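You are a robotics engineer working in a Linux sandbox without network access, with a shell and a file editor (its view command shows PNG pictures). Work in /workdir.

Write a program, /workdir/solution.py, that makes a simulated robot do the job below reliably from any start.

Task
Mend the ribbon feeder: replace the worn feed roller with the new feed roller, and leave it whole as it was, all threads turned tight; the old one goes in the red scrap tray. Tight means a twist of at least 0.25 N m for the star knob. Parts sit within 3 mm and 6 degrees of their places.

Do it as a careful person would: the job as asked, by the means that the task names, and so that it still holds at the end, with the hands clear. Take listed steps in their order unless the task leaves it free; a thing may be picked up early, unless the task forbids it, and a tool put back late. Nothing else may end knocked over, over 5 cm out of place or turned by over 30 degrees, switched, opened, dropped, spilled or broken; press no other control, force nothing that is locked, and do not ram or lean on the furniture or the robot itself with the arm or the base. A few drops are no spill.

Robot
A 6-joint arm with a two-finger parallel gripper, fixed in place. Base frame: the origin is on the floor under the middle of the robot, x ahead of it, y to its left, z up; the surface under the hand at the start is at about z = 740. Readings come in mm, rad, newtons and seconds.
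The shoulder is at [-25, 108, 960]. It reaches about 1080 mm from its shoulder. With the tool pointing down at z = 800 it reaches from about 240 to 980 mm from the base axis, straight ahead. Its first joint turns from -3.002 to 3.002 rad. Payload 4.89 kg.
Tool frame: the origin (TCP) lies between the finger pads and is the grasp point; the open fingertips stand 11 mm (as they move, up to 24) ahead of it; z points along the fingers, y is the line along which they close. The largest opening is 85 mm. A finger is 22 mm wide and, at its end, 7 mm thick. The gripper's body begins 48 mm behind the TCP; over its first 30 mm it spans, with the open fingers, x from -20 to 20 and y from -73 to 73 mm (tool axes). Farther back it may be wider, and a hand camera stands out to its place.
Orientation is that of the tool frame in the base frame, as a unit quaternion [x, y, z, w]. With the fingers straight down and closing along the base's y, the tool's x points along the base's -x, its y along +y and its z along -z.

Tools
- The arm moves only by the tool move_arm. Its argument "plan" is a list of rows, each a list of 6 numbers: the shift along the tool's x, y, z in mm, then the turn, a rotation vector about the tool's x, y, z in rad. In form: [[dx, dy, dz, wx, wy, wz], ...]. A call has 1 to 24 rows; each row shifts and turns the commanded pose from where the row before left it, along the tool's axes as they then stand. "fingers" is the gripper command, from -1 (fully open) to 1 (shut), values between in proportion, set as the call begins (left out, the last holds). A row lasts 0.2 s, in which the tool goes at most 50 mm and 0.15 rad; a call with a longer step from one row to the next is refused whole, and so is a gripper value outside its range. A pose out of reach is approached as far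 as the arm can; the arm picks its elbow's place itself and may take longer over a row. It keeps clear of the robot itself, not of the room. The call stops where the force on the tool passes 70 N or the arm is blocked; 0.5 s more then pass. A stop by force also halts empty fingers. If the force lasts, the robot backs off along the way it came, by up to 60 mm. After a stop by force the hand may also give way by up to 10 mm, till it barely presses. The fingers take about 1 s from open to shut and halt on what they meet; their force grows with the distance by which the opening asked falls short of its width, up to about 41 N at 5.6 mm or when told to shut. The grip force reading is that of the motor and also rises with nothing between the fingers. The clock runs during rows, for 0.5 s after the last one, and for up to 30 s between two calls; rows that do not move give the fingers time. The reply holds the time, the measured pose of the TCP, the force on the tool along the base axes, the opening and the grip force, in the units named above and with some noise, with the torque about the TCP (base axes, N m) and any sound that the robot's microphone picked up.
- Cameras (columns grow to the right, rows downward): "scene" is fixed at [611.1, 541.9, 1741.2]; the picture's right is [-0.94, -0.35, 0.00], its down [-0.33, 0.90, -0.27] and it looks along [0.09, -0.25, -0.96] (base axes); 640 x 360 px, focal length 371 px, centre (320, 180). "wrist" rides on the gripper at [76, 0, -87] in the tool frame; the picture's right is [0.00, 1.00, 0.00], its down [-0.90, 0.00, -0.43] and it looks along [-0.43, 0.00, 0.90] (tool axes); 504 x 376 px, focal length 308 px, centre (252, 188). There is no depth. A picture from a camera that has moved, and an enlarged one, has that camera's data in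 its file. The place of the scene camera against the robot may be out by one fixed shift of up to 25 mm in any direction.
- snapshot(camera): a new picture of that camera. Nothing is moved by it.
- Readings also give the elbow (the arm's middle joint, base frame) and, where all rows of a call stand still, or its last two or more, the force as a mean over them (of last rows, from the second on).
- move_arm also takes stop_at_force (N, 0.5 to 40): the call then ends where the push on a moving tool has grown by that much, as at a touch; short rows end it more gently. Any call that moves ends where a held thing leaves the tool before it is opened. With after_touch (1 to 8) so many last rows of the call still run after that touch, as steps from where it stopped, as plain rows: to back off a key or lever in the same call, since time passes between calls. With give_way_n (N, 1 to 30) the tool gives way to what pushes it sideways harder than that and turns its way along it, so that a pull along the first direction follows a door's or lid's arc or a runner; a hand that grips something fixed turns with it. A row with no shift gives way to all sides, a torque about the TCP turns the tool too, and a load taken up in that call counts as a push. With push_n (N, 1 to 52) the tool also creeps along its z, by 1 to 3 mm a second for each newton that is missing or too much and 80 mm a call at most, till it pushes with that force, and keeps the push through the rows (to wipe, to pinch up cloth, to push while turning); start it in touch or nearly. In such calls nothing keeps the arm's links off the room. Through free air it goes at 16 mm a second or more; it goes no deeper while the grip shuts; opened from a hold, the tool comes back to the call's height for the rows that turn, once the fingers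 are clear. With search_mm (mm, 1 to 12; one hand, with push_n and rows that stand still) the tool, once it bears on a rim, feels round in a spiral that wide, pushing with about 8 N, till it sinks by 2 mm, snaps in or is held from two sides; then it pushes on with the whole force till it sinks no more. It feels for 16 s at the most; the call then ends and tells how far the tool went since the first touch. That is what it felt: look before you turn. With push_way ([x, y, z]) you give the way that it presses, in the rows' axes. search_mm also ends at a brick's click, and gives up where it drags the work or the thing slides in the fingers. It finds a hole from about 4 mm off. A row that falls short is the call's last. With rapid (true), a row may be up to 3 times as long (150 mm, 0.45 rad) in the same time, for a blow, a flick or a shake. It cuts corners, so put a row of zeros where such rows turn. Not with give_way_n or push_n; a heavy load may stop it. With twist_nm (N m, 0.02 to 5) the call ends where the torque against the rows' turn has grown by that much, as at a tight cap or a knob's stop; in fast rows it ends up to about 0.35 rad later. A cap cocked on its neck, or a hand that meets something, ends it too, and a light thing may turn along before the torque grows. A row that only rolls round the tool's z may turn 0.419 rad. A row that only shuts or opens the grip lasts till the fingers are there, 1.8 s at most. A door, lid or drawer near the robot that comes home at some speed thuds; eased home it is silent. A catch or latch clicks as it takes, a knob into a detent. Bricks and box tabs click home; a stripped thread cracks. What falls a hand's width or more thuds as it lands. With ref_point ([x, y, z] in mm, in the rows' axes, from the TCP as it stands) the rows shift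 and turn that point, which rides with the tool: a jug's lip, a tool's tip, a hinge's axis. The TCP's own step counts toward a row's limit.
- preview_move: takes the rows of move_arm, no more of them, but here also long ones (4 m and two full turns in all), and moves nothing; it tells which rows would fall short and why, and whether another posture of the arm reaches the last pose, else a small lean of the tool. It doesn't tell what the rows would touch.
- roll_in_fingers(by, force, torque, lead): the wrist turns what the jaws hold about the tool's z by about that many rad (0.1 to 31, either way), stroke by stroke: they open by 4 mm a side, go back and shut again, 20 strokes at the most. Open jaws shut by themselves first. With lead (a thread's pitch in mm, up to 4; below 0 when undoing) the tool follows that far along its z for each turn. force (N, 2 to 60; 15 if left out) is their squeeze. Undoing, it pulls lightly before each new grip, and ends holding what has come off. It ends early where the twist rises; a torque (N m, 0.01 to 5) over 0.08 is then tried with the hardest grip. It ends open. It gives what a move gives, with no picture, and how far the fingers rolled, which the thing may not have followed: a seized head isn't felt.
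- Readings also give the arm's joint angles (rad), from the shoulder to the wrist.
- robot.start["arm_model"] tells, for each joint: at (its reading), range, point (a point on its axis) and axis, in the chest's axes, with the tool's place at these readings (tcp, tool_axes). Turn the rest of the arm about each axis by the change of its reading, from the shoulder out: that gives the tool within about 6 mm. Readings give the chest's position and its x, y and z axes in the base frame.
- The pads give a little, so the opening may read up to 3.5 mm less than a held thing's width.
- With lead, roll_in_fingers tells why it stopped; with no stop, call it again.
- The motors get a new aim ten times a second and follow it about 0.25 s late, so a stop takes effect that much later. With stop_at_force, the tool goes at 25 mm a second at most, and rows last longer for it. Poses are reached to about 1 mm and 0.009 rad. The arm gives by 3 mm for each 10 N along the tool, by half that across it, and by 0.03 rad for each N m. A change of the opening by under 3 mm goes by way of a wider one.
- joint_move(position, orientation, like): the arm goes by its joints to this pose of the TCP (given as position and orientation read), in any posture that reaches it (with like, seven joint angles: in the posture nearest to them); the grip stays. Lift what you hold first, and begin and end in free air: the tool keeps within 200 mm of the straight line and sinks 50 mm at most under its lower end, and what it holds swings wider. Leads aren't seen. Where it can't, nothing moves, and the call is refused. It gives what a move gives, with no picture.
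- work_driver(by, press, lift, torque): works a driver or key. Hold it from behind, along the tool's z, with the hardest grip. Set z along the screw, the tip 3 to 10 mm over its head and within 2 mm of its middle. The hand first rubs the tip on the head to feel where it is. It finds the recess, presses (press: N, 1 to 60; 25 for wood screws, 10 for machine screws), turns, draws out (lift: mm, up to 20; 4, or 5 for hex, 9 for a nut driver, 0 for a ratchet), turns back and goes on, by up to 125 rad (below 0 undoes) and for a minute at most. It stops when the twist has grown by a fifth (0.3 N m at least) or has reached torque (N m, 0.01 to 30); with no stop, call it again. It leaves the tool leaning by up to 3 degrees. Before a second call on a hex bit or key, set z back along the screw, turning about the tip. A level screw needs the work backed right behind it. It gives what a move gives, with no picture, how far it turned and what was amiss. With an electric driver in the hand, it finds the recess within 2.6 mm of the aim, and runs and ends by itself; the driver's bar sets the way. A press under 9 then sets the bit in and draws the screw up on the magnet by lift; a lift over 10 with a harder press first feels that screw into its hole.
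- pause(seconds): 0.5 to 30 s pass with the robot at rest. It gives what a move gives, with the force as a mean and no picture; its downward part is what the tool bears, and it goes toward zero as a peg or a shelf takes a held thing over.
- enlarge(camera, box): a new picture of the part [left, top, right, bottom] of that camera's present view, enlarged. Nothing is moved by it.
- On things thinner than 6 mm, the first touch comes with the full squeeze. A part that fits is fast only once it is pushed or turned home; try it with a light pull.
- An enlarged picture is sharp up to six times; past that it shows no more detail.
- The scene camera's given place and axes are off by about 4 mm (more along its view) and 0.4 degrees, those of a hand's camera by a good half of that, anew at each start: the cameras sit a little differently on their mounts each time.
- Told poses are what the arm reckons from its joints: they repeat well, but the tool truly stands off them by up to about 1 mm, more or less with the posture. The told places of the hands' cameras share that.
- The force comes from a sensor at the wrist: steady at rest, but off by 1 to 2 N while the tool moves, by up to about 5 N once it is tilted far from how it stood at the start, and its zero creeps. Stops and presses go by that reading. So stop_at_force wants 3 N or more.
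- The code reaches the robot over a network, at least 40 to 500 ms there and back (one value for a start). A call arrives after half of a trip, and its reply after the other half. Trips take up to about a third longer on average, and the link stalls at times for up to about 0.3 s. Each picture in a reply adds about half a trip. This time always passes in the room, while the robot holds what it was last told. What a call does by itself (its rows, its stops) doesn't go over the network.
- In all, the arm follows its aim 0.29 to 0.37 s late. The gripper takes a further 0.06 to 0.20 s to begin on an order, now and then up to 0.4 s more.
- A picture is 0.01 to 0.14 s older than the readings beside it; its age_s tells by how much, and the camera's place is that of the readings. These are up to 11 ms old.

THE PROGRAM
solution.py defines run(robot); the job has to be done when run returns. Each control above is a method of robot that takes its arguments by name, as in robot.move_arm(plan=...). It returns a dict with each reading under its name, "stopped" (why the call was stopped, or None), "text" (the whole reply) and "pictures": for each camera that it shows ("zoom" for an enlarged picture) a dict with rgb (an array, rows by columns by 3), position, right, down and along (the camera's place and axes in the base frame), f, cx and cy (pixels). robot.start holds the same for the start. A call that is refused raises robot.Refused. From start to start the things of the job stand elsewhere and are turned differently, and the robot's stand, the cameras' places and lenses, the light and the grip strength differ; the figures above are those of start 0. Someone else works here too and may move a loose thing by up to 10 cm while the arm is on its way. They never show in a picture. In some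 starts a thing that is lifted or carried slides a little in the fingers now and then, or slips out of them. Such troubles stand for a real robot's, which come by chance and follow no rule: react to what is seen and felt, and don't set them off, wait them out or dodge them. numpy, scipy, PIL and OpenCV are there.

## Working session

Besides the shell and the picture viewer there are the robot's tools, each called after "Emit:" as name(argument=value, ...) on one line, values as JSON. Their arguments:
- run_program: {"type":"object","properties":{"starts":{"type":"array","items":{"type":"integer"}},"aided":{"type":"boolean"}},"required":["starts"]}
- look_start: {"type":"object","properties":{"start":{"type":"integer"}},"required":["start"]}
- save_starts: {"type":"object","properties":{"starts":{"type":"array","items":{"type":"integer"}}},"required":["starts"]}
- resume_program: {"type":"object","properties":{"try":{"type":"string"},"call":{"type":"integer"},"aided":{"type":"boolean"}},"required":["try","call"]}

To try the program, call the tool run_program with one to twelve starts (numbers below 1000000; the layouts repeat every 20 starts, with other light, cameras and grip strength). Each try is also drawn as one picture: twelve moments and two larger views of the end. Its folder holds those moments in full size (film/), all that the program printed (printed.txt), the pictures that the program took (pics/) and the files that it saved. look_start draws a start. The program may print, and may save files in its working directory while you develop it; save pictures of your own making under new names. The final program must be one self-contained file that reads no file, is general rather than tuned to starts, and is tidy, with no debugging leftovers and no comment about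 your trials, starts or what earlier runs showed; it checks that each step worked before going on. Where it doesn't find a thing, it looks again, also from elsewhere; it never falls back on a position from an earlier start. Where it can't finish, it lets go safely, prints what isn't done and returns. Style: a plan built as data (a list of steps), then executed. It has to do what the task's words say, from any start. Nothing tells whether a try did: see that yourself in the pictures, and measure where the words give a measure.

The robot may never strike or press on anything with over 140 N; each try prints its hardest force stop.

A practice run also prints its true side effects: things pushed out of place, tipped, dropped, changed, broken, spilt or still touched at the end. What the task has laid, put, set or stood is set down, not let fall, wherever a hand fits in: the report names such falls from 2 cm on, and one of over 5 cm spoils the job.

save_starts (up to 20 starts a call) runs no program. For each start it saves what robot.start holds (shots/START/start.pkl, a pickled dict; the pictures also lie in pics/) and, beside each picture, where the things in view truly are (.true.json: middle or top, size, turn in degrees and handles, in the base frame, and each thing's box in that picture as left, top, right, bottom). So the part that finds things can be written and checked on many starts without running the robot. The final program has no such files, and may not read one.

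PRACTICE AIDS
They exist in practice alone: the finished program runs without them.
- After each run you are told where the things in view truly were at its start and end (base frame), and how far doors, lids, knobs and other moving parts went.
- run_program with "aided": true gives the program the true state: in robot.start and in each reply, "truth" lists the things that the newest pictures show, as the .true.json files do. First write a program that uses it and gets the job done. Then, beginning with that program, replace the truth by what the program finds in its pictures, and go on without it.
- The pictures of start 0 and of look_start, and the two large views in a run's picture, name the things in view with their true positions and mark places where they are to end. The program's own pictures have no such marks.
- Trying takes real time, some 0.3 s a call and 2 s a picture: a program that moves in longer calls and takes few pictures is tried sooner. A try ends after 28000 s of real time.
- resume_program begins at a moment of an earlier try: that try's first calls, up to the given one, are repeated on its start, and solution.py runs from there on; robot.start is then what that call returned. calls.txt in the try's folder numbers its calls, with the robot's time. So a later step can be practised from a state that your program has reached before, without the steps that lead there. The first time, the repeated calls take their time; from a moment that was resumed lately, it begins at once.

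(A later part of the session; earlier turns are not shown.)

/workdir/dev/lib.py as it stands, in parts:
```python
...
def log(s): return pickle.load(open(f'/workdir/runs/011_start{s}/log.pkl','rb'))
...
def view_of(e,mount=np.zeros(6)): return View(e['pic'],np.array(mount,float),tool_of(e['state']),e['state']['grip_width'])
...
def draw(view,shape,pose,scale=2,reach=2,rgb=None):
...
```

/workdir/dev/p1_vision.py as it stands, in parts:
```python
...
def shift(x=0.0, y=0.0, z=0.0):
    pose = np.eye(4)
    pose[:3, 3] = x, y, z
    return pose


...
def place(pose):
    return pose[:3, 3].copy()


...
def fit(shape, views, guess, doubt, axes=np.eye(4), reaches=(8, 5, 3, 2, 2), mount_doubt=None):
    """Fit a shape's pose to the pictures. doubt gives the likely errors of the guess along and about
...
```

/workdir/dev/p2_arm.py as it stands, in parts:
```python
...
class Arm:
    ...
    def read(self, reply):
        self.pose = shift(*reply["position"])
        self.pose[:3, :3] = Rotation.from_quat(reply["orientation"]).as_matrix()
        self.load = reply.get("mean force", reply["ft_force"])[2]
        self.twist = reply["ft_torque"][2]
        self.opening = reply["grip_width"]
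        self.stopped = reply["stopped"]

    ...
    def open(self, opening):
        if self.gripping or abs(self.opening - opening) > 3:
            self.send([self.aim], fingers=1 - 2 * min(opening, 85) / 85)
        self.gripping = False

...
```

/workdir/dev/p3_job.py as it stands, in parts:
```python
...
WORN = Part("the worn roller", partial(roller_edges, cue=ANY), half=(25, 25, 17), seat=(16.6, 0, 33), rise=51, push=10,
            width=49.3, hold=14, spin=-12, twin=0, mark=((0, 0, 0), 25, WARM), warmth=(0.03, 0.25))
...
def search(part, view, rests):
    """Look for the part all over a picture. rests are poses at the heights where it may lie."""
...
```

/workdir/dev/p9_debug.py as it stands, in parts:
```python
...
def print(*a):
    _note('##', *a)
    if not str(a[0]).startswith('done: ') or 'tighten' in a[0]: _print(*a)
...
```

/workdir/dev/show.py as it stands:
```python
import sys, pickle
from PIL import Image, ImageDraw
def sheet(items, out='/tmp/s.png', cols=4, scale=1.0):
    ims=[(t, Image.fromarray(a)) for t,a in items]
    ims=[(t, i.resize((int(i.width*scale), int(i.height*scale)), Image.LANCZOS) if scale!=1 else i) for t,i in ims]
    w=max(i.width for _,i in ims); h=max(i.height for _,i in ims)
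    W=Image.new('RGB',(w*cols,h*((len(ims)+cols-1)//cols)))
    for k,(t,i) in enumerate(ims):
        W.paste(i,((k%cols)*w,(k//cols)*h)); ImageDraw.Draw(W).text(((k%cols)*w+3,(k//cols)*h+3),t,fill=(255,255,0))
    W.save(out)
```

```bash
cd /workdir; cat dev/p3_job.py; cat dev/p9_debug.py
```

```text
# ------------------------------------------------------------------ the parts

@dataclass(frozen=True, eq=False)
class Part:
    """A loose part. Its origin is its middle, and z points up as it sits in the feeder."""
    name: str
    shape: Callable
    half: tuple   # half its size
    seat: tuple   # its place in the feeder
    rise: float   # how far above its seat it leaves its pins
    push: float   # the force that takes it over their chamfers, N
    width: float  # across the grip
    hold: float   # the TCP's height above its middle
    spin: float   # the tool's yaw against it
    twin: float   # the turn after which it looks the same; 0 if it is round
    mark: tuple   # a patch to spot it by: place, radius and cue
    warmth: tuple = (-1.0, 1.0)  # the range of its face's tint, from blue to red

    def grip(self, spin=0.0):
        """The tool's pose in the part's frame."""
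        return turn(z=self.spin + spin) @ shift(z=self.hold) @ DOWN

    def box(self, margin):
        return -np.array(self.half) - margin, np.array(self.half) + margin


KNOB = Part("the star knob", knob_edges, half=(20, 20, 13), seat=(-60, 0, 79), rise=10, push=6,
            width=33.6, hold=14.5, spin=0, twin=60, mark=((0, 0, 8), 18, DARK))
BRIDGE = Part("the bridge", bridge_edges, half=(76, 15, 6), seat=(0, 0, 60), rise=22, push=6,
              width=30.0, hold=20.5, spin=0, twin=360, mark=((16.7, 0, 6), 4.6, DARK))
WORN = Part("the worn roller", partial(roller_edges, cue=ANY), half=(25, 25, 17), seat=(16.6, 0, 33), rise=51, push=10,
            width=49.3, hold=14, spin=-12, twin=0, mark=((0, 0, 0), 25, WARM), warmth=(0.03, 0.25))
NEW = replace(WORN, name="the new roller", shape=partial(roller_edges, cue=RED), warmth=(0.25, 1.0))

LEAD_IN = 7.4     # the knob's height above its seat where the thread begins
STROKE = 240.0    # of the wrist on the knob: a whole number of lobes
CLIMB = 1.25 * STROKE / 360  # of the knob in one stroke
TIGHT = 0.55      # N m, well above the twist asked for
GOOD = 0.6        # the score from which a fit counts
CARRY, CRUISE, OVERHEAD = 120.0, 135.0, 320.0  # heights of the TCP above the table


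def recognise(part, views, guess, doubt, axes=np.eye(4)):
    """The part's fit near a guess, with no score if its colour is wrong."""
    found = fit(part.shape, views, guess, doubt, axes)
    face = views[0].sample(views[0].project(carry(found.pose, circle(0, 0, part.half[2], 14)))[None])
    return found if part.warmth[0] < np.median(tint(face, WARM)) < part.warmth[1] else Fit(found.pose, 0.0)


def twins(part, pose, step):
    """The pose turned about its own axis, as far as it takes to look the same again."""
    return [pose @ turn(z=yaw) for yaw in np.arange(0, max(part.twin, 1), step)]


def near(part, view, guess):
    """Look for the part close to a guessed pose."""
    if part.twin == 60:
        guess = best_guess(part.shape, view, twins(part, guess, 10), grid([-2, 0, 2], [-2, 0, 2], [0]))
    return recognise(part, [view], guess, [3, 3, 2, 1.5, 1.5, 4 if part.twin else 0.01])


def search(part, view, rests):
    """Look for the part all over a picture. rests are poses at the heights where it may lie."""
    at, radius, cue = part.mark
    eye, fits = place(view.camera), []
    middle = shift(*place(view.tool)[:2], carry(rests[0], at)[2])
    spread = np.linspace(-0.8 * radius, 0.8 * radius, 9 if radius > 10 else 3)
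    for blob in blobs(view, middle, 450, radius, cue)[:10]:
        for rest in rests:
            spot = eye + (blob - eye) * (carry(rest, at)[2] - eye[2]) / (blob[2] - eye[2])
            poses = [placed(pose, spot) @ shift(*-np.array(at)) for pose in twins(part, rest, 6)]
            guess = best_guess(part.shape, view, poses, grid(spread, spread, [0]))
            fits.append(recognise(part, [view], guess, [4, 4, 1.5, 1, 1, 4 if part.twin else 0.01]))
    return sorted((found for found in fits if found.score > GOOD), key=lambda found: -found.score)


# ------------------------------------------------------------------ the job

class Job:
    """What is known of the bench, and the skills that the plan's steps are made of."""

    def __init__(self, robot):
        self.robot, self.arm = robot, Arm(robot)
        self.table = ROUGH_TABLE_Z
        self.mount = np.zeros(6)
        self.scene = self.feeder = self.tray = self.bare = None
        self.view = None      # the newest picture
        self.sighting = None  # the picture in which a part was last found
        self.places = {}      # where each part was last seen or put
        self.seats = {}       # where the parts were seen to sit before they were taken off
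        self.spots = []       # free places on the table
        self.held = self.in_hand = None
        self.tight = False

    # ---- getting about and looking

    def travel(self, goal):
        """Go to a pose by way of a height that clears the feeder."""
        here = self.arm.aim
        low = self.table + (CARRY if self.held else CRUISE)
        high = max(here[2, 3], goal[2, 3], low)
        self.arm.go(raised(here, low), within_reach(raised(here, high)), within_reach(raised(goal, high)),
                    raised(goal, low), goal)

    def look(self, goal=None):
        if goal is not None:
            self.travel(goal)
        picture = self.robot.snapshot(camera="wrist")["pictures"]["wrist"]
        self.view = View(picture, self.mount, self.arm.pose, self.arm.opening)
        return self.view

    def scan(self, middle):
        """Pictures from high up: over a place, then from round about it."""
        axes = placed(turn(z=bearing(middle - SHOULDER)), [*middle[:2], self.table + OVERHEAD])
        for offset in sorted(grid([0, -200, 200], [0, -300, 300], [0]), key=norm):
            goal = within_reach(upright(carry(axes, offset)))
            if reachable(goal):
                self.travel(goal)
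                self.arm.open(85)
                yield self.look()

    def scan_for(self, size, cue):
        """Pictures from high up, beginning where the scene camera shows such a rectangle."""
        for _, pose in rectangles(self.scene, shift(500, 0, self.table + 20), 950, size, cue)[:1]:
            yield from self.scan(place(pose))
        yield from self.scan(np.array([600.0, 0.0, self.table]))

    def survey(self, _):
        """Find the feeder, and from several views of it learn how the wrist camera truly sits."""
        self.scene = View(self.robot.snapshot(camera="scene")["pictures"]["scene"])
        for view in self.scan_for((310, 130), GREEN):
            plates = rectangles(view, shift(*place(view.tool)[:2], self.table + 12), 450, (310, 130), GREEN)
            fits = [fit(feeder_edges, [view], plate @ turn(z=flip) @ shift(-30, 0, -12), [8, 8, 4, .3, .3, 3],
                        reaches=(10, 6, 4, 3, 2)) for _, plate in plates[:2] for flip in (0, 180)]
            best = max(fits, key=lambda found: found.score, default=None)
            if best and best.score > 0.75:
                return self.calibrate(view, best.pose)
        raise Mishap("the feeder is not to be seen")

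    def calibrate(self, overview, feeder):
        middle = carry(feeder, [30, 0, 12])
        views = [overview]
        for roll, lean, back in ((0, 0, 0), (0, -15, -10), (90, 20, 25), (-90, 20, 25)):
            views.append(self.look(within_reach(upright(middle, roll) @ turn(y=lean) @ shift(back, 0, -165))))
        found = fit(feeder_edges, views, feeder, [5, 5, 5, .15, .15, 2], mount_doubt=[2.5] * 3 + [0.3] * 3)
        if found.score < 0.7:
            raise Mishap("the views of the feeder do not agree")
        self.feeder, self.mount, self.table = levelled(found.pose), found.mount, found.pose[2, 3]
        border = carry(self.feeder, loop(block([-150, -90, 0], [210, 90, 0])[[0, 2, 6, 4]], 5, ANY)[:, :3])
        self.bare = np.median(overview.sample(overview.project(border[overview.shows(border)])[None])[0], axis=0)
        self.places = {part: self.seat_of(part) for part in (KNOB, BRIDGE, WORN)}

    def seat_of(self, part):
        return self.seats.get(part.seat, self.feeder @ shift(*part.seat))

    def close_look(self, part, pose):
        """The part's fit in a picture from above a pose."""
        at = [*place(pose)[:2], max(self.table + CRUISE, pose[2, 3] + 75)]
        roll = posture(placed(self.arm.aim, at))[1]
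        return near(part, self.look(within_reach(upright(at, np.clip(roll, -150, 150)))), pose)

    def locate(self, part):
        """The part's pose, looked for first where it was last and then farther afield."""
        rests = [self.feeder @ shift(z=floor + part.half[2]) for floor in (0, 12)]
        rests += [shift(z=height) @ self.seat_of(part) for height in (0, part.rise)]
        last = self.places.get(part)
        fits = [] if last is None else [self.close_look(part, last)]
        if fits and fits[0].score < GOOD:
            fits = [self.close_look(part, found.pose) for found in search(part, self.view, rests)[:1]]
        if not fits or fits[0].score < GOOD:
            fits = [self.seek(part, place(self.feeder if last is None else last), rests)]
        self.places[part], self.sighting = fits[0].pose, self.view
        return fits[0].pose

    def seek(self, part, middle, rests):
        """Search from high up. A find has to show from a second place too, which a picture of it does not."""
        for view in self.scan(middle):
            for found in search(part, view, rests)[:2]:
                side = np.copysign(90, carry(inv(view.tool), place(found.pose))[1])
                second = self.look(within_reach(view.tool @ shift(y=side)))
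                found = recognise(part, [view, second], found.pose, [4, 4, 6, 1, 1, 3 if part.twin else 0.01])
                if found.score > GOOD and abs(found.pose[2, 3] - self.table - 55) < 55:
                    found = self.close_look(part, found.pose)
                    if found.score < GOOD:
                        found = (search(part, self.view, rests) + [found])[0]
                    if found.score > GOOD:
                        return found
        raise Mishap(f"{part.name} is not to be seen")

    def tray_in(self, view):
        middle = shift(*place(view.tool)[:2], self.table + 25)
        guesses = [pose @ shift(z=-25) for _, pose in rectangles(view, middle, 450, (130, 130), RED)[:2]]
        for guess in ([] if self.tray is None else [self.tray]) + guesses:
            found = fit(tray_edges, [view], guess, [6, 6, .3, .1, .1, 3], reaches=(10, 6, 4, 3, 2))
            if found.score > GOOD:
                self.tray = found.pose
                return True
        return False

    def free_spots(self, part):
        """Poses on the bare table beside the feeder with room for the part and the fingers, the best first."""
        side = np.copysign(1, carry(inv(self.feeder), SHOULDER)[1])
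        best = self.feeder @ shift(part.seat[0] * 2 + 30, side * 125)
        room = (2 * ((part.half[0] + 30) // 3) + 1, 2 * 17 + 1)
        for view in self.scan(place(best)):
            places, marks = clutter(view, best, 240, self.bare)
            crowded = cv2.blur(np.nan_to_num(marks, nan=1.0), room, borderType=cv2.BORDER_REPLICATE) > 0.003
            cost = np.where(crowded, np.inf, norm(places - place(best), axis=2))
            spots = []
            while len(spots) < 3 and cost.min() < 200:
                at = places[np.unravel_index(cost.argmin(), cost.shape)]
                cost[norm(places - at, axis=2) < 80] = np.inf
                if reachable(upright([*at[:2], self.table + CRUISE])):
                    spots.append(placed(self.feeder, at))
            if spots:
                return spots
        raise Mishap("there is no free place on the table")

    # ---- what the steps check

    def surveyed(self, _):
        return self.feeder is not None

    def on_seat(self, part, pose, height=0.0):
        """Whether a pose is that of the part on its seat, or that high above it."""
        error = inv(shift(z=height) @ self.seat_of(part)) @ pose
        return norm(place(error)) < 2.5 and (norm(turn_of(error)) if part.twin == 360 else tilt_of(error)) < 4

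    def on_stud(self, pose):
        return any(self.on_seat(KNOB, pose, height) for height in np.linspace(0, LEAD_IN - 1, 5))

    def seated(self, part):
        return self.on_seat(part, self.locate(part))

    def aside(self, part):
        corners = carry(inv(self.feeder) @ self.locate(part), block(*part.box(0)))
        return (corners.max(0)[:2] < [-125, -65]).any() or (corners.min(0)[:2] > [185, 65]).any()

    def scrapped(self, part):
        pose = self.locate(part)
        return self.tray is not None and (abs(place(inv(self.tray) @ pose)) < 40).all()

    def tightened(self, part):
        return self.seated(part) and self.tight

    # ---- taking hold

    def best_spin(self, part, pose):
        """The turn of the grip that has the most room for the fingers and is easiest on the wrist."""
        if apart(pose, self.seat_of(part)) < 10:
            spins = np.array([0, 180]) + (0 if part.twin else bearing(self.feeder[:3, 0]) - bearing(pose[:3, 0]))
            places, marks = np.zeros((0, 3)), np.zeros(0)
        else:
            spins = range(0, 360, min(part.twin or 10, 180))
            self.sighting.cover(pose, *part.box(3))
            places, marks = clutter(self.sighting, shift(*place(pose)[:2], self.table), 120, self.bare)
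            places, marks = places.reshape(-1, 3), np.nan_to_num(marks.ravel())

        def cost(spin):
            tool = pose @ part.grip(spin)
            x, y, _ = carry(inv(tool), places).T
            fingers = (abs(x) < 18) & (abs(y) < part.width / 2 + 32)
            camera = (abs(x - 85) < 30) & (abs(y) < 45)
            awkward = abs(posture(tool)[1]) / 90 + (2 if part.twin == 360 and spin else 0)
            return marks @ (fingers * 0.5 + camera * 0.005) + awkward + 1000 * (not reachable(tool))

        return min(spins, key=cost)

    def straddle(self, part, spin):
        """Bring the open fingers round the part, watching in case it is moved."""
        pose = self.places[part]
        above = shift(z=-part.half[2] - 30 + part.hold)
        self.arm.open(part.width + 20)
        self.travel(pose @ part.grip(spin) @ above)
        for descend in (True, False):
            found = recognise(part, [self.look()], pose, [3, 3, 1, 1, 1, 3 if part.twin else 0.01])
            if found.score < GOOD or apart(found.pose, pose) > 6:
                raise Mishap(f"{part.name} is no longer where it was")
            pose = self.places[part] = found.pose if tilt_of(found.pose) > 4 else levelled(found.pose)
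            tool = pose @ part.grip(spin)
            if apart(self.arm.pose, tool @ above if descend else tool) > 1.3:
                self.arm.go(tool @ above if descend else tool)
            if descend and not self.arm.feel(tool, 6):
                raise Mishap(f"the fingers met something beside {part.name}")
        if self.on_seat(part, pose):
            self.seats.setdefault(part.seat, pose)

    def shut_on(self, part):
        self.arm.shut()
        if abs(self.arm.opening - part.width) > 2.5:
            raise Mishap(f"the fingers did not shut on {part.name} as they should")

    def lift(self):
        """Draw the held part straight up to carrying height."""
        for _ in range(4):
            free = self.arm.feel(raised(shift(z=3) @ self.arm.aim, self.table + CARRY), 12)
            self.check_grip()
            if free:
                return
            self.arm.give_way()
        part, self.held = self.held, None
        raise Mishap(f"{part.name} sticks")

    def pick_up(self, part):
        self.straddle(part, self.best_spin(part, self.places[part]))
        self.shut_on(part)
        self.held, self.in_hand = part, inv(self.arm.pose) @ self.places[part]
        self.lift()

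    def check_grip(self):
        """See how the held part sits in the fingers now."""
        part, view = self.held, self.look()
        guess = self.places[part] = view.tool @ self.in_hand
        if self.arm.opening < part.width - 8:
            raise Mishap(f"{part.name} slipped out of the fingers")
        doubt = [3, 1, 3, 1, 4, 1.5 if part.twin else 0.01]
        found = fit(part.shape, [view], guess, doubt, view.tool)
        if found.score < GOOD + 0.1:
            poses = [nudged(guess, [0, 0, sunk, 0, pivot, 0], view.tool)
                     for sunk in range(-6, 19, 3) for pivot in range(-30, 31, 5)]
            guess = best_guess(part.shape, view, poses, np.outer(np.arange(-14, 14.1, 1), view.tool[:3, 0]))
            found = max(found, fit(part.shape, [view], guess, doubt, view.tool), key=lambda other: other.score)
        if found.score < GOOD - 0.1:
            raise Mishap(f"{part.name} sits badly in the fingers")
        self.in_hand, self.places[part] = inv(view.tool) @ found.pose, found.pose
        view.cover(found.pose, *part.box(1.5))

    # ---- putting down

    def tool_for(self, pose, yaw=None):
        """The tool's pose that gives the held part this pose, turned about its axis if the tool's yaw is given."""
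        tool = pose @ inv(self.in_hand)
        return tool if yaw is None else pose @ turn(z=yaw - yaw_of(tool)) @ inv(self.in_hand)

    def carry_over(self, pose, yaw=None):
        self.travel(raised(self.tool_for(pose, yaw), self.table + CARRY))
        self.check_grip()

    def lower(self, tool, gently=6.0, force=4.5):
        """Lower the held part till something bears it. Tells how far above the pose that was."""
        self.arm.go(placed(tool, [*place(tool)[:2], self.arm.aim[2, 3]]))
        short = np.inf
        for _ in range(8):
            self.arm.feel(placed(self.arm.aim, [*place(self.arm.aim)[:2], tool[2, 3] - 6]), force, gently + 6)
            before, short = short, self.arm.pose[2, 3] - tool[2, 3]
            if short < 1.2 or short > before - 0.4:
                break
            self.arm.give_way()
        return short

    def let_go(self, slack=18):
        """Open the fingers and take them straight up."""
        if self.held:
            self.places[self.held], self.held = self.arm.pose @ self.in_hand, None
        if self.arm.gripping:
            self.arm.open(self.arm.opening + slack)
        self.arm.go(raised(self.arm.aim, self.table + CRUISE))

    def set_down(self):
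        for spot in self.spots:
            pose = spot @ shift(z=self.held.half[2])
            yaw = None if self.held is BRIDGE else yaw_of(self.arm.aim)
            self.carry_over(pose, yaw)
            if self.lower(self.tool_for(pose, yaw)) < 4:
                return self.let_go()
        raise Mishap("the places on the table are taken")

    def thread_on(self, height, yaw):
        """Lower the held part over its pins, to that height above its seat."""
        part = self.held
        self.carry_over(self.seat_of(part), yaw)
        for offset in 1.2 * np.array([(0, 0), (0, 0), (1, 0), (-1, 0), (0, 1), (0, -1)]):
            tool = self.tool_for(self.seat_of(part) @ shift(*offset, height), yaw)
            if self.lower(tool, part.rise - height + 4, part.push) < 1.4:
                self.check_grip()
                if self.on_seat(part, self.places[part], height):
                    return
            self.lift()
        raise Mishap(f"{part.name} does not go on")

    def recover(self):
        """Put down whatever is still held, and take the open hand clear."""
        if self.held and self.arm.opening > self.held.width - 8:
            self.set_down()
        self.let_go()

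    # ---- the knob

    def straddle_knob(self, roll):
        """Bring the fingers round two flats of the knob, with the wrist's roll near that angle."""
        pose = self.places[KNOB]
        self.straddle(KNOB, min(range(0, 360, 60), key=lambda spin: abs(posture(pose @ KNOB.grip(spin))[1] - roll)))

    def unscrew(self):
        """Turn the knob stroke by stroke under a light pull, till the pull is gone."""
        self.straddle_knob(STROKE / 2)
        for _ in range(16):
            unloaded = self.arm.load
            self.shut_on(KNOB)
            if not self.arm.roll(STROKE, CLIMB + 4, rest=3):
                raise Mishap("the knob does not turn")
            self.places[KNOB] = self.arm.pose @ inv(KNOB.grip())
            if self.arm.load > unloaded - 3.5:
                self.held, self.in_hand = KNOB, inv(KNOB.grip())
                return self.lift()
            self.arm.open(KNOB.width + 16)
            self.arm.roll(-STROKE, -4)
        raise Mishap("the knob does not come off")

    def start_thread(self):
        """Set the held knob on the stud and turn it, till a light pull no longer lifts it."""
        for _ in range(3):
            unloaded = self.arm.load
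            self.thread_on(LEAD_IN, yaw_of(upright(place(self.seat_of(KNOB)), -STROKE / 2)))
            self.arm.send([shift(z=-1.5) @ self.arm.aim])
            self.arm.roll(-STROKE, -CLIMB)
            self.arm.send([placed(self.arm.aim, [*place(self.arm.aim)[:2], self.arm.pose[2, 3] + 4.5])] * 4)
            if self.arm.load < unloaded - 4:
                self.arm.send([shift(z=-4.5) @ self.arm.aim])
                return self.let_go()
            self.lift()
        raise Mishap("the knob's thread does not take")

    def run_down(self):
        """Turn the knob stroke by stroke till it comes down on the bridge."""
        self.straddle_knob(-STROKE / 2)
        for _ in range(14):
            self.shut_on(KNOB)
            free = self.arm.roll(-STROKE, -CLIMB, twist_nm=0.12)
            self.places[KNOB] = self.arm.pose @ inv(KNOB.grip())
            if not free:
                return self.let_go()
            self.arm.open(KNOB.width + 16)
            self.arm.roll(STROKE)
        raise Mishap("the knob does not come down on the bridge")

    # ---- the steps

    def set_aside(self, part):
        self.spots = self.free_spots(part)
        if part is KNOB and self.on_stud(self.places[part]):
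            self.unscrew()
        else:
            self.pick_up(part)
        self.set_down()

    def scrap(self, part):
        if not any(self.tray_in(view) for view in self.scan_for((130, 130), RED)):
            raise Mishap("the tray is not to be seen")
        self.pick_up(part)
        for _ in range(3):
            tray = self.tray
            tools = [tray @ turn(z=quarter) @ shift(-back, 0, 4 + part.half[2]) @ part.grip(-part.spin)
                     for back in (0, 12, 24) for quarter in (0, 90, 180, 270)]
            tool = min(tools, key=lambda tool: (not reachable(raised(tool, self.table + CRUISE)),
                                                round(apart(tool, tray)), norm(turn_of(inv(self.arm.aim) @ tool))))
            pose = tool @ inv(part.grip())
            self.carry_over(pose, yaw_of(tool))
            if not self.tray_in(self.view):
                break
            if apart(tray, self.tray) < 6 and self.lower(self.tool_for(pose, yaw_of(tool))) < 4:
                return self.let_go(12)
        raise Mishap("the way into the tray is not clear")

    def refit(self, part):
        self.pick_up(part)
        seat = self.seat_of(part)
        self.thread_on(0, None if part is BRIDGE else yaw_of(seat @ part.grip(self.best_spin(part, seat))))
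        self.let_go()

    def screw_on(self, part):
        if not self.on_stud(self.places[part]):
            self.pick_up(part)
            self.start_thread()
            if not self.on_stud(self.locate(part)):
                raise Mishap("the knob is not on the stud")
        self.run_down()

    def tighten(self, part):
        """Turn the knob on in small steps, till two readings running show the twist."""
        self.straddle_knob(-STROKE / 2)
        slack, twists = self.arm.twist, [0.0, 0.0]
        self.shut_on(part)
        while min(twists[-2:]) < TIGHT and self.arm.opening < part.width + 1.5 and reachable(self.arm.aim):
            self.arm.roll(-3 if max(twists[-2:]) > 0.1 else -6, rest=0)
            twists.append(self.arm.twist - slack)
        self.tight = max(map(min, zip(twists, twists[1:]))) > 0.4
        self.let_go()


# ------------------------------------------------------------------ the plan

@dataclass(frozen=True)
class Step:
    aim: str
    act: Callable
    done: Callable
    part: Part = None


PLAN = [
    Step("find the feeder", Job.survey, Job.surveyed),
    Step("unscrew the star knob and set it aside", Job.set_aside, Job.aside, KNOB),
    Step("lift off the bridge and set it aside", Job.set_aside, Job.aside, BRIDGE),
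    Step("put the worn roller in the scrap tray", Job.scrap, Job.scrapped, WORN),
    Step("put the new roller on the shaft", Job.refit, Job.seated, NEW),
    Step("put the bridge back on its pins", Job.refit, Job.seated, BRIDGE),
    Step("screw the star knob back on", Job.screw_on, Job.seated, KNOB),
    Step("tighten the star knob", Job.tighten, Job.tightened, KNOB),
]
ATTEMPTS = 6


def perform(job, step):
    """Work at a step till it is seen to be done. Tells whether it is."""
    for attempt in range(ATTEMPTS + 1):
        try:
            if step.done(job, step.part):
                return True
            if attempt < ATTEMPTS:
                step.act(job, step.part)
        except (Mishap, job.robot.Refused) as mishap:
            print(f"{step.aim}: {mishap}")
            job.recover()
    return False


def run(robot):
    job = Job(robot)
    left = list(PLAN)
    while left and perform(job, left[0]):
        print(f"done: {left.pop(0).aim}")
    for step in left:
        print(f"NOT DONE: {step.aim}")
    job.travel(within_reach(raised(job.arm.aim, job.table + OVERHEAD)))


# ---- development logging
import pickle as _pickle, time as _time, traceback as _tb
np.set_printoptions(precision=2, suppress=True, linewidth=200)
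_LOG, _TRACE = [], []
def _note(*a):
    _TRACE.append(' '.join(str(x) for x in a))
def _p(T):
    return '%s y%.1f t%.1f' % (np.round(place(T), 1), bearing(T[:3, 0]), tilt_of(T))
def _wrap_method(cls, name):
    f = getattr(cls, name)
    def g(self, *a, **k):
        _note('>', name, *[x.name for x in a if isinstance(x, Part)])
        r = f(self, *a, **k)
        if isinstance(r, (float, bool, np.floating, np.bool_)): _note('<', name, r)
        if name == 'check_grip': _note('  in_hand', place(self.in_hand).round(1), turn_of(self.in_hand @ DOWN).round(1), 'at', _p(self.places[self.held]))
        if name == 'calibrate': _note('  feeder', _p(self.feeder), 'mount', self.mount, 'bare', self.bare)
        if name == 'locate': _note('  located', _p(r))
        return r
    setattr(cls, name, g)
for _n in ('calibrate', 'locate', 'seek', 'free_spots', 'straddle', 'lift', 'check_grip', 'lower', 'let_go', 'thread_on', 'recover', 'unscrew', 'start_thread', 'run_down', 'tray_in'):
    _wrap_method(Job, _n)
_fit = fit
def fit(shape, views, guess, *a, **k):
    r = _fit(shape, views, guess, *a, **k)
    if r.score > 0.4: _note('  fit', getattr(shape, '__name__', 'roller'), '%.2f' % r.score, _p(r.pose), 'moved', (place(r.pose) - place(guess)).round(1))
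    return r
class _Robot:
    def __init__(s, r): s.r, s.start, s.Refused, s.n, s.last = r, r.start, r.Refused, 0, r.start
    def move_arm(s, **k):
        s.n += 1
        try: r = s.r.move_arm(**k)
        except s.r.Refused as e:
            _note('REFUSED', e, k); raise
        s.last = r
        T = shift(*r['position']); T[:3, :3] = Rotation.from_quat(r['orientation']).as_matrix()
        _note(s.n, 't', r['t'], len(k['plan']), {a: round(b, 2) for a, b in k.items() if a != 'plan'} or '', r['position'], 'y%.1f t%.1f j%.0f' % (yaw_of(T), tilt_of(T), np.degrees(r['joint angles'][6])), 'F', r.get('mean force', r['ft_force']), 'T', r['ft_torque'][2], 'w', r['grip_width'], (r['stopped'] or '')[:90], [(a, r[a]) for a in r if 'sound' in a or 'heard' in a] or '')
        return r
    def snapshot(s, camera):
        s.n += 1
        r = s.r.snapshot(camera=camera)
        _note(s.n, 'PIC', len(_LOG), camera)
        _LOG.append(dict(tag=str(s.n), pic=r['pictures'][camera], truth=r.get('truth'), state={a: s.last[a] for a in ('position', 'orientation', 'grip_width')}))
        return r
_run = run
_print = print
def print(*a):
    _note('##', *a)
    if not str(a[0]).startswith('done: ') or 'tighten' in a[0]: _print(*a)
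def run(robot):
    try:
        _run(_Robot(robot))
    except Exception:
        _note(_tb.format_exc()); _print(_tb.format_exc()[-700:])
    finally:
        open('trace.txt', 'w').write('\n'.join(_TRACE) + '\n')
        _pickle.dump(_LOG, open('log.pkl', 'wb'))
```

```bash
cd /workdir; cat dev/lib.py; grep -n "##" runs/014_start19/trace.txt; grep -n -A40 "## done: lift off" runs/014_start19/trace.txt | cut -c1-200 | head -90
```

```text
import sys,pickle,json,time; sys.path.insert(0,'/workdir/dev')
import numpy as np, cv2
from show import sheet
np.set_printoptions(precision=2,suppress=True,linewidth=200)
from sol import *
import sol as V
MOUNTS={0:[-.06,.82,-3.61,.1,-.2,.17],1:[-2.49,1.57,-.05,.37,.06,-.03],3:[.82,.18,-.83,-.12,.21,.04],9:[2.08,.73,-.75,-.02,.01,.06],13:[-1.61,1.48,-.23,-.03,0,.11],19:[.36,-.79,-2.76,-.22,-.13,-.12]}
def log(s): return pickle.load(open(f'/workdir/runs/011_start{s}/log.pkl','rb'))
def tool_of(st):
    T=shift(*st['position']); T[:3,:3]=Rotation.from_quat(st['orientation']).as_matrix(); return T
def view_of(e,mount=np.zeros(6)): return View(e['pic'],np.array(mount,float),tool_of(e['state']),e['state']['grip_width'])
def true_pose(e,name):
    for t in e['truth']:
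        if t['name']==name: return shift(*t['centre'])@turn(z=t['yaw'])
def draw(view,shape,pose,scale=2,reach=2,rgb=None):
    im=cv2.resize(np.uint8(np.clip(view.colours*1.0,0,255)) if rgb is None else rgb,None,fx=scale,fy=scale,interpolation=cv2.INTER_CUBIC)
    pts,pix,nrm,cues=view.edges(shape,pose)
    if len(pts):
        off,st=seek_edges(view,pix,nrm,cues,reach)
        for p,o,s in zip(pix,off,st):
            good=abs(o)<1 and s>3.7
            cv2.circle(im,(int(p[0]*scale*16-8),int(p[1]*scale*16-8)),12,(0,255,0) if good else (255,0,0),-1,cv2.LINE_AA,4)
    return im
def err(a,b):
    return np.r_[place(a)-place(b), turn_of(a@inv(b))]
18:## done: find the feeder
97:## done: unscrew the star knob and set it aside
141:## done: lift off the bridge and set it aside
161:## put the worn roller in the scrap tray: the worn roller is no longer where it was
184:## put the worn roller in the scrap tray: the worn roller is no longer where it was
207:## put the worn roller in the scrap tray: the worn roller is no longer where it was
230:## put the worn roller in the scrap tray: the worn roller is no longer where it was
252:## put the worn roller in the scrap tray: the worn roller is no longer where it was
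275:## put the worn roller in the scrap tray: the worn roller is no longer where it was
284:## NOT DONE: put the worn roller in the scrap tray
285:## NOT DONE: put the new roller on the shaft
286:## NOT DONE: put the bridge back on its pins
287:## NOT DONE: screw the star knob back on
288:## NOT DONE: tighten the star knob
141:## done: lift off the bridge and set it aside
142-> locate the worn roller
143-93 t 226.9 8  [630.2, -413.3, 875.0] y86.1 t0.3 j-133 F [0.06, -0.82, -0.6] T 0.0 w 47.9  
144-94 PIC 20 wrist
145-  fit roller 0.92 [ 630.2 -413.9  773.2] y90.2 t0.2 moved [ 0.2 -0.7  0.4]
146-  located [ 630.2 -413.9  773.2] y90.2 t0.2
147-95 t 233.5 24  [598.5, -149.6, 1060.1] y-29.2 t0.2 j-0 F [-0.27, -0.86, -0.74] T -0.01 w 47.9  
148-96 t 235.3 1 {'fingers': -1.0} [598.5, -149.7, 1060.0] y-29.7 t0.2 j0 F [-0.08, -1.12, -0.57] T -0.01 w 85.1  
149-97 PIC 21 wrist
150-> tray_in
151-  fit tray_edges 0.99 [ 599.9 -144.6  739.8] y0.2 t0.0 moved [ 1.4 -0.9 -0. ]
152-< tray_in True
153-> straddle the worn roller
154-98 t 237.6 1 {'fingers': -0.63} [598.5, -149.7, 1060.1] y-29.7 t0.2 j0 F [-0.06, -1.29, -0.44] T -0.01 w 69.3  
155-99 t 243.2 23  [629.5, -413.8, 820.4] y-102.0 t0.2 j55 F [0.01, -1.22, -0.52] T 0.01 w 69.3  
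156-100 PIC 22 wrist
157-  fit roller 0.64 [ 630.2 -412.9  773.1] y90.2 t0.2 moved [-0.1  1.  -0.1]
158-101 t 246.1 2 {'stop_at_force': 6} [630.1, -413.8, 787.9] y-102.0 t0.2 j55 F [0.1, -1.3, 0.1] T 0.0 w 69.3  
159-102 PIC 23 wrist
160-  fit roller 0.55 [ 630.3 -412.8  773.3] y90.2 t0.2 moved [0.1 0.1 0.3]
161-## put the worn roller in the scrap tray: the worn roller is no longer where it was
162-> recover
163-> let_go
164-103 t 248.8 5  [629.9, -413.4, 874.9] y-102.0 t0.2 j55 F [-0.23, -0.73, -0.2] T -0.02 w 69.3  
165-> locate the worn roller
166-104 t 250.2 2  [629.9, -413.4, 874.7] y-102.0 t0.2 j55 F [0.0, -0.9, -0.9] T -0.02 w 69.3  
167-105 PIC 24 wrist
168-  fit roller 0.76 [ 630.3 -413.2  772.8] y90.2 t0.6 moved [ 0.1 -0.3 -0.3]
169-  located [ 630.3 -413.2  772.8] y90.2 t0.6
170-106 t 255.8 19  [598.8, -148.0, 1059.4] y-29.4 t0.0 j0 F [-0.36, -0.92, -0.54] T -0.02 w 69.3  
171-107 t 257.4 1 {'fingers': -1.0} [598.8, -148.1, 1059.3] y-29.4 t0.0 j0 F [-0.52, -1.07, -0.4] T -0.01 w 85.1  
172-108 PIC 25 wrist
173-> tray_in
174-  fit tray_edges 1.00 [ 599.9 -144.9  739.8] y0.1 t0.0 moved [-0.  -0.3 -0. ]
175-< tray_in True
176-> straddle the worn roller
177-109 t 259.5 1 {'fingers': -0.63} [598.8, -148.1, 1059.3] y-29.4 t0.0 j0 F [-0.56, -1.04, -0.52] T -0.01 w 69.3  
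178-110 t 265.1 23  [630.1, -413.7, 819.6] y-102.0 t0.5 j55 F [0.19, -1.12, -0.25] T 0.0 w 69.3  
179-111 PIC 26 wrist
180-  fit roller 0.62 [ 630.2 -413.   773.2] y90.2 t0.3 moved [-0.1  0.1  0.4]
181-112 t 268.0 2 {'stop_at_force': 6} [629.6, -413.2, 787.3] y-102.0 t0.3 j55 F [-0.3, -1.0, 0.0] T 0.01 w 69.3  
```

```bash
cd /workdir; grep -h "feeder \[" runs/014_start19/trace.txt; cat > dev/u1.py <<'E'
from lib import *
import re
def load(run):
    L=pickle.load(open(f'/workdir/runs/{run}/log.pkl','rb'))
    tr=open(f'/workdir/runs/{run}/trace.txt').read()
    m=re.search(r'mount \[(.*?)\]',tr)
    return L,np.array([float(x) for x in m.group(1).split()])
if __name__=='__main__':
    L,mount=load('014_start19')
    ims=[]
    for i in (20,22,23,24):
        e=L[i]; v=view_of(e,mount)
        pose=shift(630.2,-413.6,773.1)
        f=fit(WORN.shape,[v],pose,[3,3,1,1,1,.01])
        print(i,f.score,place(f.pose))
        ims.append(draw(v,WORN.shape,f.pose,rgb=e['pic']['rgb']))
    cv2.imwrite('/tmp/a.png',np.vstack([np.hstack(ims[:2]),np.hstack(ims[2:])])[:,:,::-1])
E
python3 dev/u1.py
```

```text
  feeder [ 630.  -429.8  739.8] y90.2 t0.0 mount [-0.43 -0.49 -3.3  -0.17  0.03 -0.18] bare [130.27 127.44 111.48]
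20 0.9288702928870293 [ 630.22 -413.9   773.23]
22 0.6359832635983264 [ 630.18 -412.9   773.1 ]
23 0.5458333333333333 [ 630.32 -412.79  773.33]
24 0.7364016736401674 [ 630.31 -413.06  773.06]
```

View /tmp/a.png

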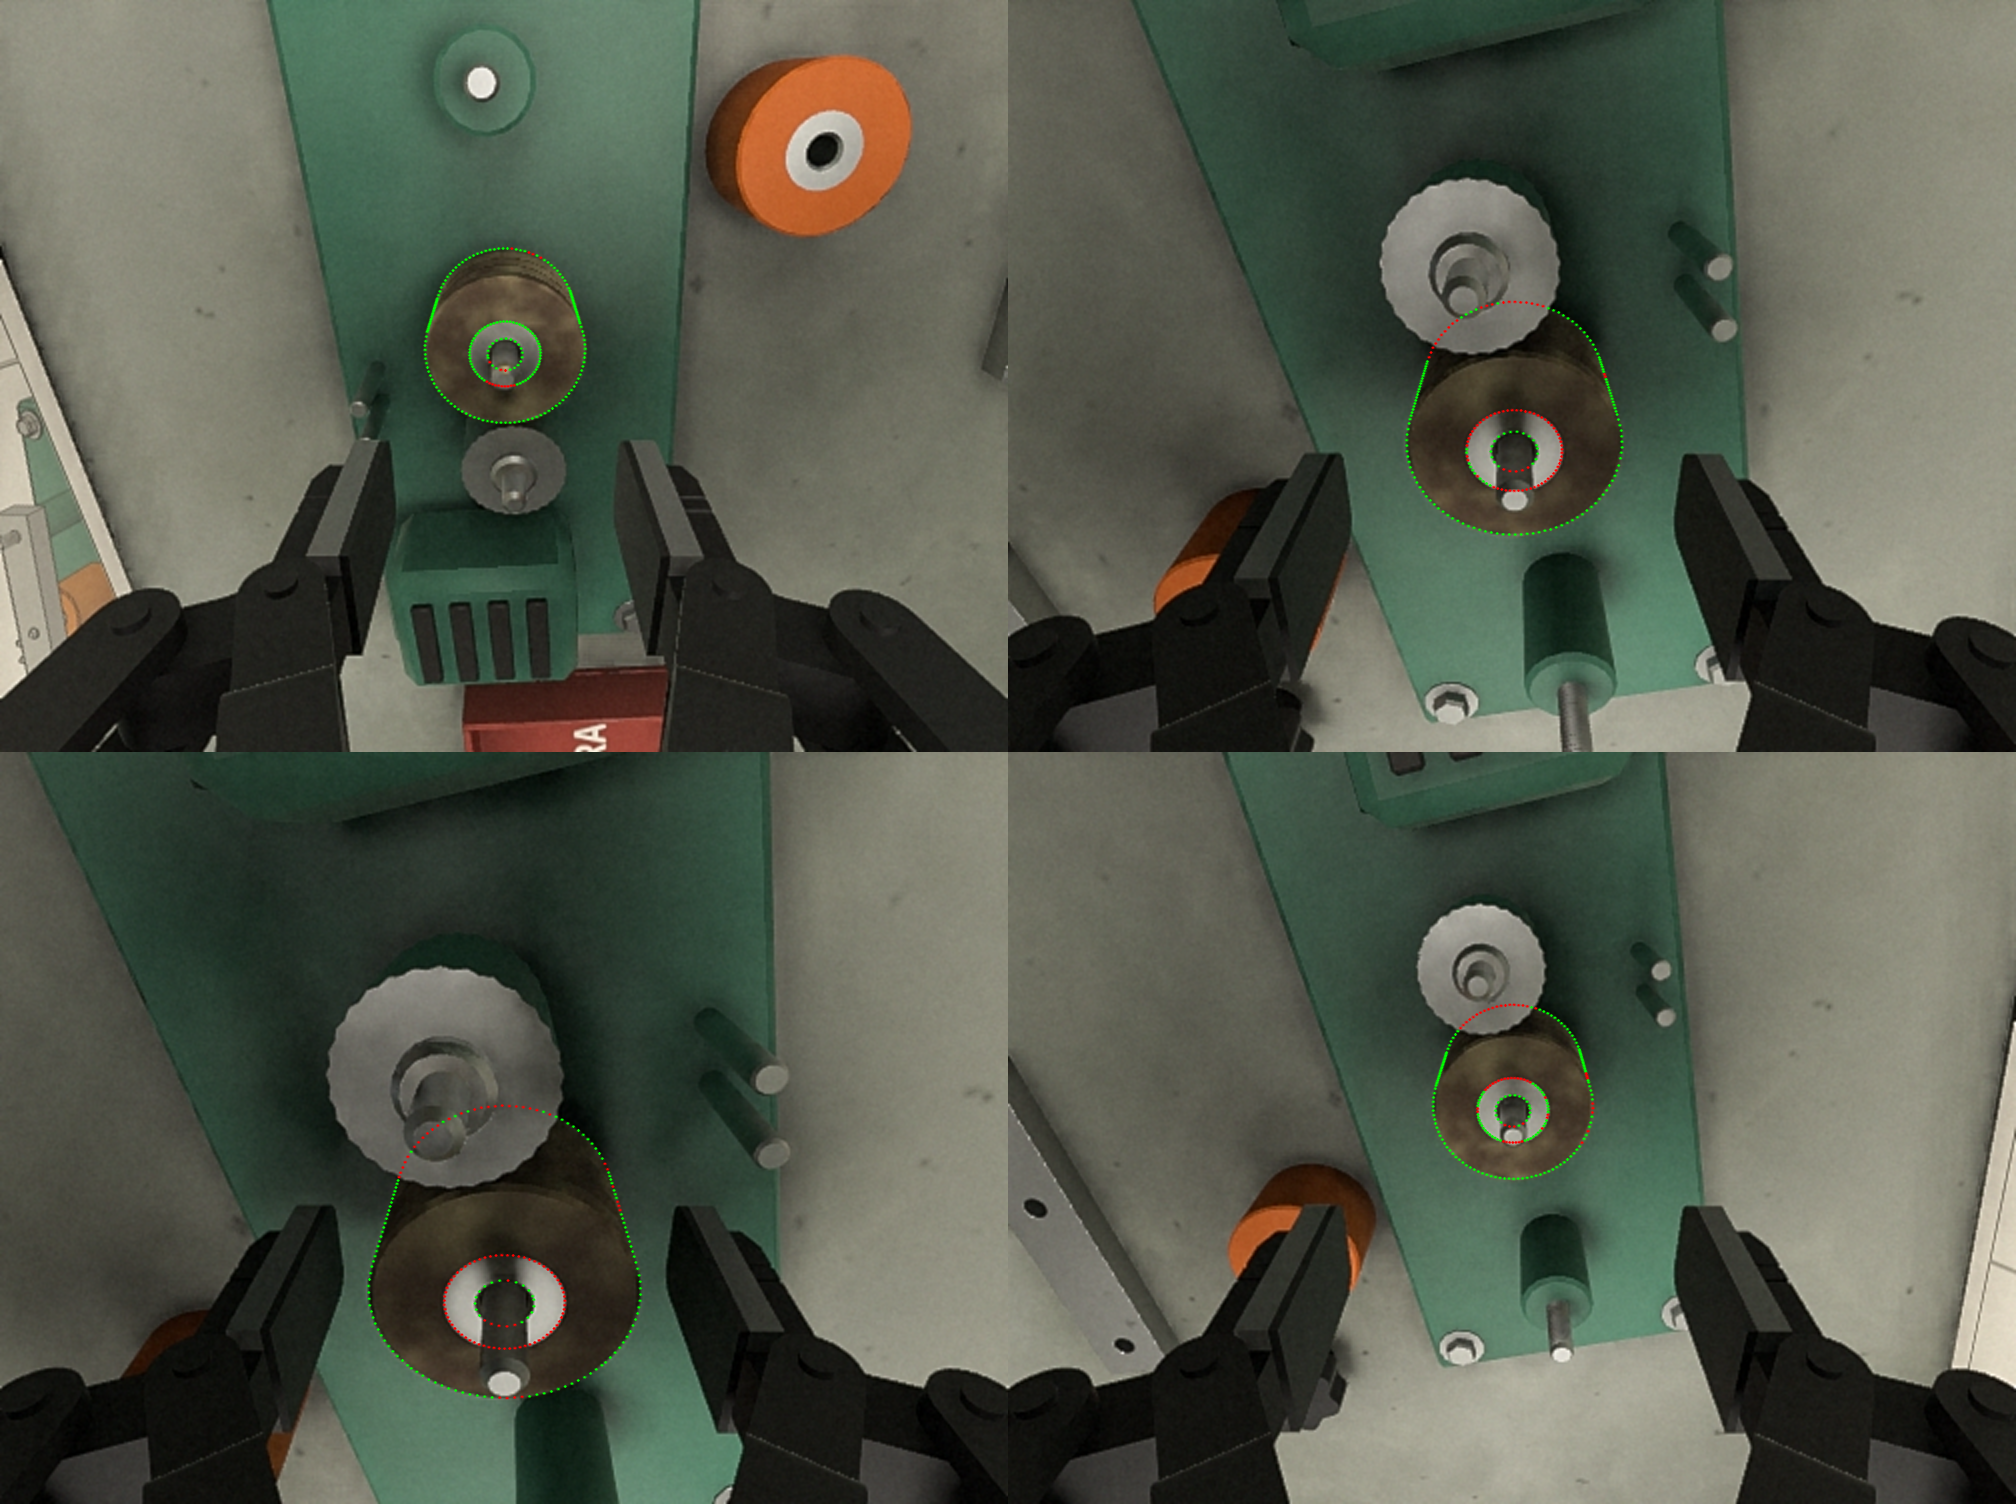

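```bash
cd /workdir; for s in 1 2 3 4 6 7 8 9 10 11 13; do echo "== $s"; grep -E "^< lower|^## |in_hand" runs/014_start$s/trace.txt | grep -v "## done" | awk '/lower/{printf "L%.1f ",$3} /^##/{print; } /in_hand/{}' ; echo; grep -E "^  fit" runs/014_start$s/trace.txt | awk '{if($3<0.72) printf "%s:%s ",substr($2,1,4),$3}'; echo; done
```

```text
== 1
L-0.3 L-0.2 L0.3 L-0.2 L-0.1 L-0.4 
feed:0.67 roll:0.56 
== 2
L0.1 L0.8 L0.6 L-0.1 L-0.4 L0.2 
feed:0.67 roll:0.51 knob:0.71 
== 3
L0.0 L2.1 L0.5 ## put the new roller on the shaft: the new roller is no longer where it was
L0.4 L0.2 L0.2 
feed:0.68 roll:0.62 roll:0.43 
== 4
L-1.1 L0.7 L0.6 L0.1 ## put the bridge back on its pins: the bridge is no longer where it was
L0.3 L-0.3 
feed:0.65 roll:0.67 roll:0.60 roll:0.60 roll:0.52 brid:0.59 brid:0.49 knob:0.70 knob:0.67 knob:0.63 knob:0.69 knob:0.70 
== 6
L-0.7 L0.3 L0.9 L0.2 L-0.0 L-0.2 
feed:0.66 roll:0.68 roll:0.68 roll:0.55 knob:0.65 knob:0.67 knob:0.70 
== 7
L-0.7 L-0.1 L0.3 L-0.0 L-0.1 L0.2 
feed:0.69 knob:0.69 
== 8
L-0.8 L-0.9 L0.4 L0.6 L-0.1 L0.1 
feed:0.66 roll:0.70 roll:0.71 knob:0.70 
== 9
L-0.3 L-0.4 L0.3 L0.5 L-0.4 L2.1 L2.2 L0.2 
feed:0.68 roll:0.65 knob:0.70 
== 10
L-0.7 L-0.1 L0.7 L0.3 L-0.3 L-0.3 
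feed:0.64 roll:0.70 roll:0.58 
== 11
L-1.0 L0.2 L0.6 L-0.0 L0.1 L-0.1 
feed:0.69 roll:0.65 roll:0.63 roll:0.62 roll:0.65 roll:0.65 roll:0.70 roll:0.54 knob:0.65 knob:0.68 
== 13
L0.1 L-0.1 L0.8 L-0.1 L0.0 L-0.1 
feed:0.68 roll:0.42 roll:0.40 
```

```bash
cd /workdir; for s in 3 4; do echo "== $s"; grep -B14 -A22 "no longer" runs/014_start$s/trace.txt | cut -c1-170; done
```

```text
== 3
  fit roller 0.97 [746.9 175.2 756. ] y90.0 t0.1 moved [ 1.   1.  -0.4]
  fit roller 0.90 [744.6 180.1 766.6] y90.0 t0.5 moved [ 1.5  1.2 -1.8]
  fit roller 0.62 [743.7 182.5 771.5] y90.0 t0.5 moved [ 1.6  2.1 -1.1]
119 t 245.5 7  [757.4, 283.8, 1059.4] y18.5 t0.1 j-7 F [0.0, -0.1, -0.6] T 0.0 w 85.0  
120 PIC 28 wrist
  fit roller 0.98 [746.6 175.4 756.3] y90.0 t0.2 moved [-0.3  0.2  0.3]
121 t 249.0 12  [745.6, 175.1, 874.4] y18.5 t0.1 j-15 F [0.73, -0.44, -0.19] T 0.0 w 85.0  
122 PIC 29 wrist
  fit roller 0.97 [746.5 175.9 756.2] y90.0 t0.2 moved [-0.   0.5 -0.1]
  located [746.5 175.9 756.2] y90.0 t0.2
> straddle the new roller
123 t 250.8 1 {'fingers': -0.63} [745.6, 175.1, 874.5] y18.5 t0.1 j-15 F [0.47, -0.63, 0.21] T 0.0 w 69.0  
124 t 253.5 9  [745.7, 175.8, 803.1] y37.8 t0.1 j-34 F [0.73, -0.31, 0.0] T 0.01 w 69.0  
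125 PIC 30 wrist
## put the new roller on the shaft: the new roller is no longer where it was
> recover
> let_go
126 t 255.4 4  [746.3, 176.0, 874.6] y37.8 t0.1 j-34 F [-0.01, -0.26, -0.11] T 0.0 w 69.0  
> locate the new roller
127 t 256.7 2  [746.3, 176.0, 874.6] y37.8 t0.1 j-34 F [0.2, 0.0, -0.4] T 0.0 w 69.0  
128 PIC 31 wrist
  fit roller 0.93 [746.1 121.7 756.5] y90.0 t0.2 moved [ 1.5 -1.   0.1]
  fit roller 0.80 [745.3 122.  760. ] y90.0 t0.7 moved [ 3.3 -1.4 -8.4]
  fit roller 0.43 [744.  122.7 766.3] y90.0 t1.7 moved [ 2.9 -0.9 -6.2]
129 t 258.7 4  [746.5, 121.3, 874.8] y37.8 t0.1 j-39 F [0.38, -0.38, -0.02] T 0.0 w 69.0  
130 PIC 32 wrist
  fit roller 0.95 [746.3 121.9 756.4] y90.0 t0.3 moved [ 0.2  0.2 -0.1]
  located [746.3 121.9 756.4] y90.0 t0.3
> straddle the new roller
131 t 263.3 17  [746.1, 121.4, 803.9] y-41.8 t0.3 j41 F [0.7, -0.47, 0.18] T 0.01 w 69.0  
132 PIC 33 wrist
  fit roller 1.00 [746.3 122.3 756.7] y90.0 t0.2 moved [-0.   0.4  0.3]
133 t 265.8 2 {'stop_at_force': 6} [746.3, 121.9, 770.8] y-41.8 t0.3 j41 F [-0.4, -0.6, 0.0] T 0.02 w 69.0  
134 PIC 34 wrist
  fit roller 0.99 [746.3 122.3 757. ] y90.0 t0.2 moved [ 0.1 -0.   0.2]
135 t 268.4 1 {'fingers': 1.0} [746.4, 122.1, 771.2] y-42.1 t0.1 j41 F [0.26, -0.46, -0.04] T 0.01 w 49.9  
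> lift
== 4
136 t 263.8 2  [628.8, 285.6, 874.7] y78.6 t0.3 j-64 F [0.1, -0.1, -0.2] T -0.01 w 67.6  
137 PIC 35 wrist
  fit roller 0.97 [628.9 285.7 775.3] y-159.6 t0.2 moved [0.2 0.1 1.3]
  located [628.9 285.7 775.3] y-159.6 t0.2
## done: put the new roller on the shaft
> locate the bridge
138 t 265.9 6  [501.3, 308.4, 875.1] y78.6 t0.2 j-58 F [-0.41, -0.44, 0.26] T -0.01 w 67.6  
139 PIC 36 wrist
  fit bridge_edges 0.99 [500.9 309.3 746.5] y90.0 t0.2 moved [-0.4 -0.1 -0.1]
  located [500.9 309.3 746.5] y90.0 t0.2
> straddle the bridge
140 t 267.3 1 {'fingers': -0.18} [501.3, 308.4, 875.1] y78.6 t0.2 j-58 F [0.12, -0.5, 0.09] T -0.01 w 50.4  
141 t 269.8 9  [500.8, 308.8, 782.4] y89.7 t0.3 j-69 F [0.34, -0.06, 0.2] T 0.0 w 50.4  
142 PIC 37 wrist
## put the bridge back on its pins: the bridge is no longer where it was
> recover
> let_go
143 t 271.7 5  [500.7, 308.9, 875.0] y89.7 t0.3 j-69 F [-0.58, -0.65, -0.16] T -0.01 w 50.9  
> locate the bridge
144 t 272.8 2  [500.7, 308.9, 874.9] y89.7 t0.3 j-69 F [-0.7, -0.7, -0.4] T -0.02 w 50.9  
145 PIC 38 wrist
  fit bridge_edges 0.59 [488.8 352.8 745.7] y-89.1 t0.4 moved [ 0.2  1.2 -0.4]
  fit bridge_edges 0.49 [486.8 473.6 745.6] y-89.1 t0.1 moved [ 0.2  0.  -0.6]
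  fit bridge_edges 0.97 [488.1 396.  745.9] y90.9 t0.5 moved [-0.6 -0.2 -0.2]
  fit bridge_edges 0.72 [488.7 389.7 755.1] y91.2 t2.1 moved [-0.7  3.9 -3. ]
146 t 276.9 5  [488.0, 396.6, 875.0] y90.0 t0.3 j-61 F [-0.18, -0.31, -0.02] T 0.01 w 50.9  
147 PIC 39 wrist
  fit bridge_edges 0.97 [488.3 395.3 746.1] y90.9 t0.1 moved [ 0.1 -0.7  0.1]
  located [488.3 395.3 746.1] y90.9 t0.1
> straddle the bridge
148 t 279.2 7  [488.2, 395.5, 782.2] y91.0 t0.3 j-62 F [-0.08, -0.54, 0.16] T 0.0 w 50.4  
149 PIC 40 wrist
  fit bridge_edges 0.84 [488.1 395.2 746.3] y90.9 t0.4 moved [-0.1 -0.1  0.2]
150 t 280.6 1 {'stop_at_force': 6} [488.4, 395.7, 767.1] y91.0 t0.3 j-62 F [-0.2, 0.3, 0.4] T 0.01 w 50.4  
151 PIC 41 wrist
  fit bridge_edges 0.89 [488.2 395.3 746.2] y90.8 t0.4 moved [ 0.1  0.1 -0. ]
152 t 282.7 1 {'fingers': 1.0} [488.3, 395.7, 767.2] y91.0 t0.3 j-62 F [-0.14, 0.07, 0.61] T 0.01 w 30.0  
```

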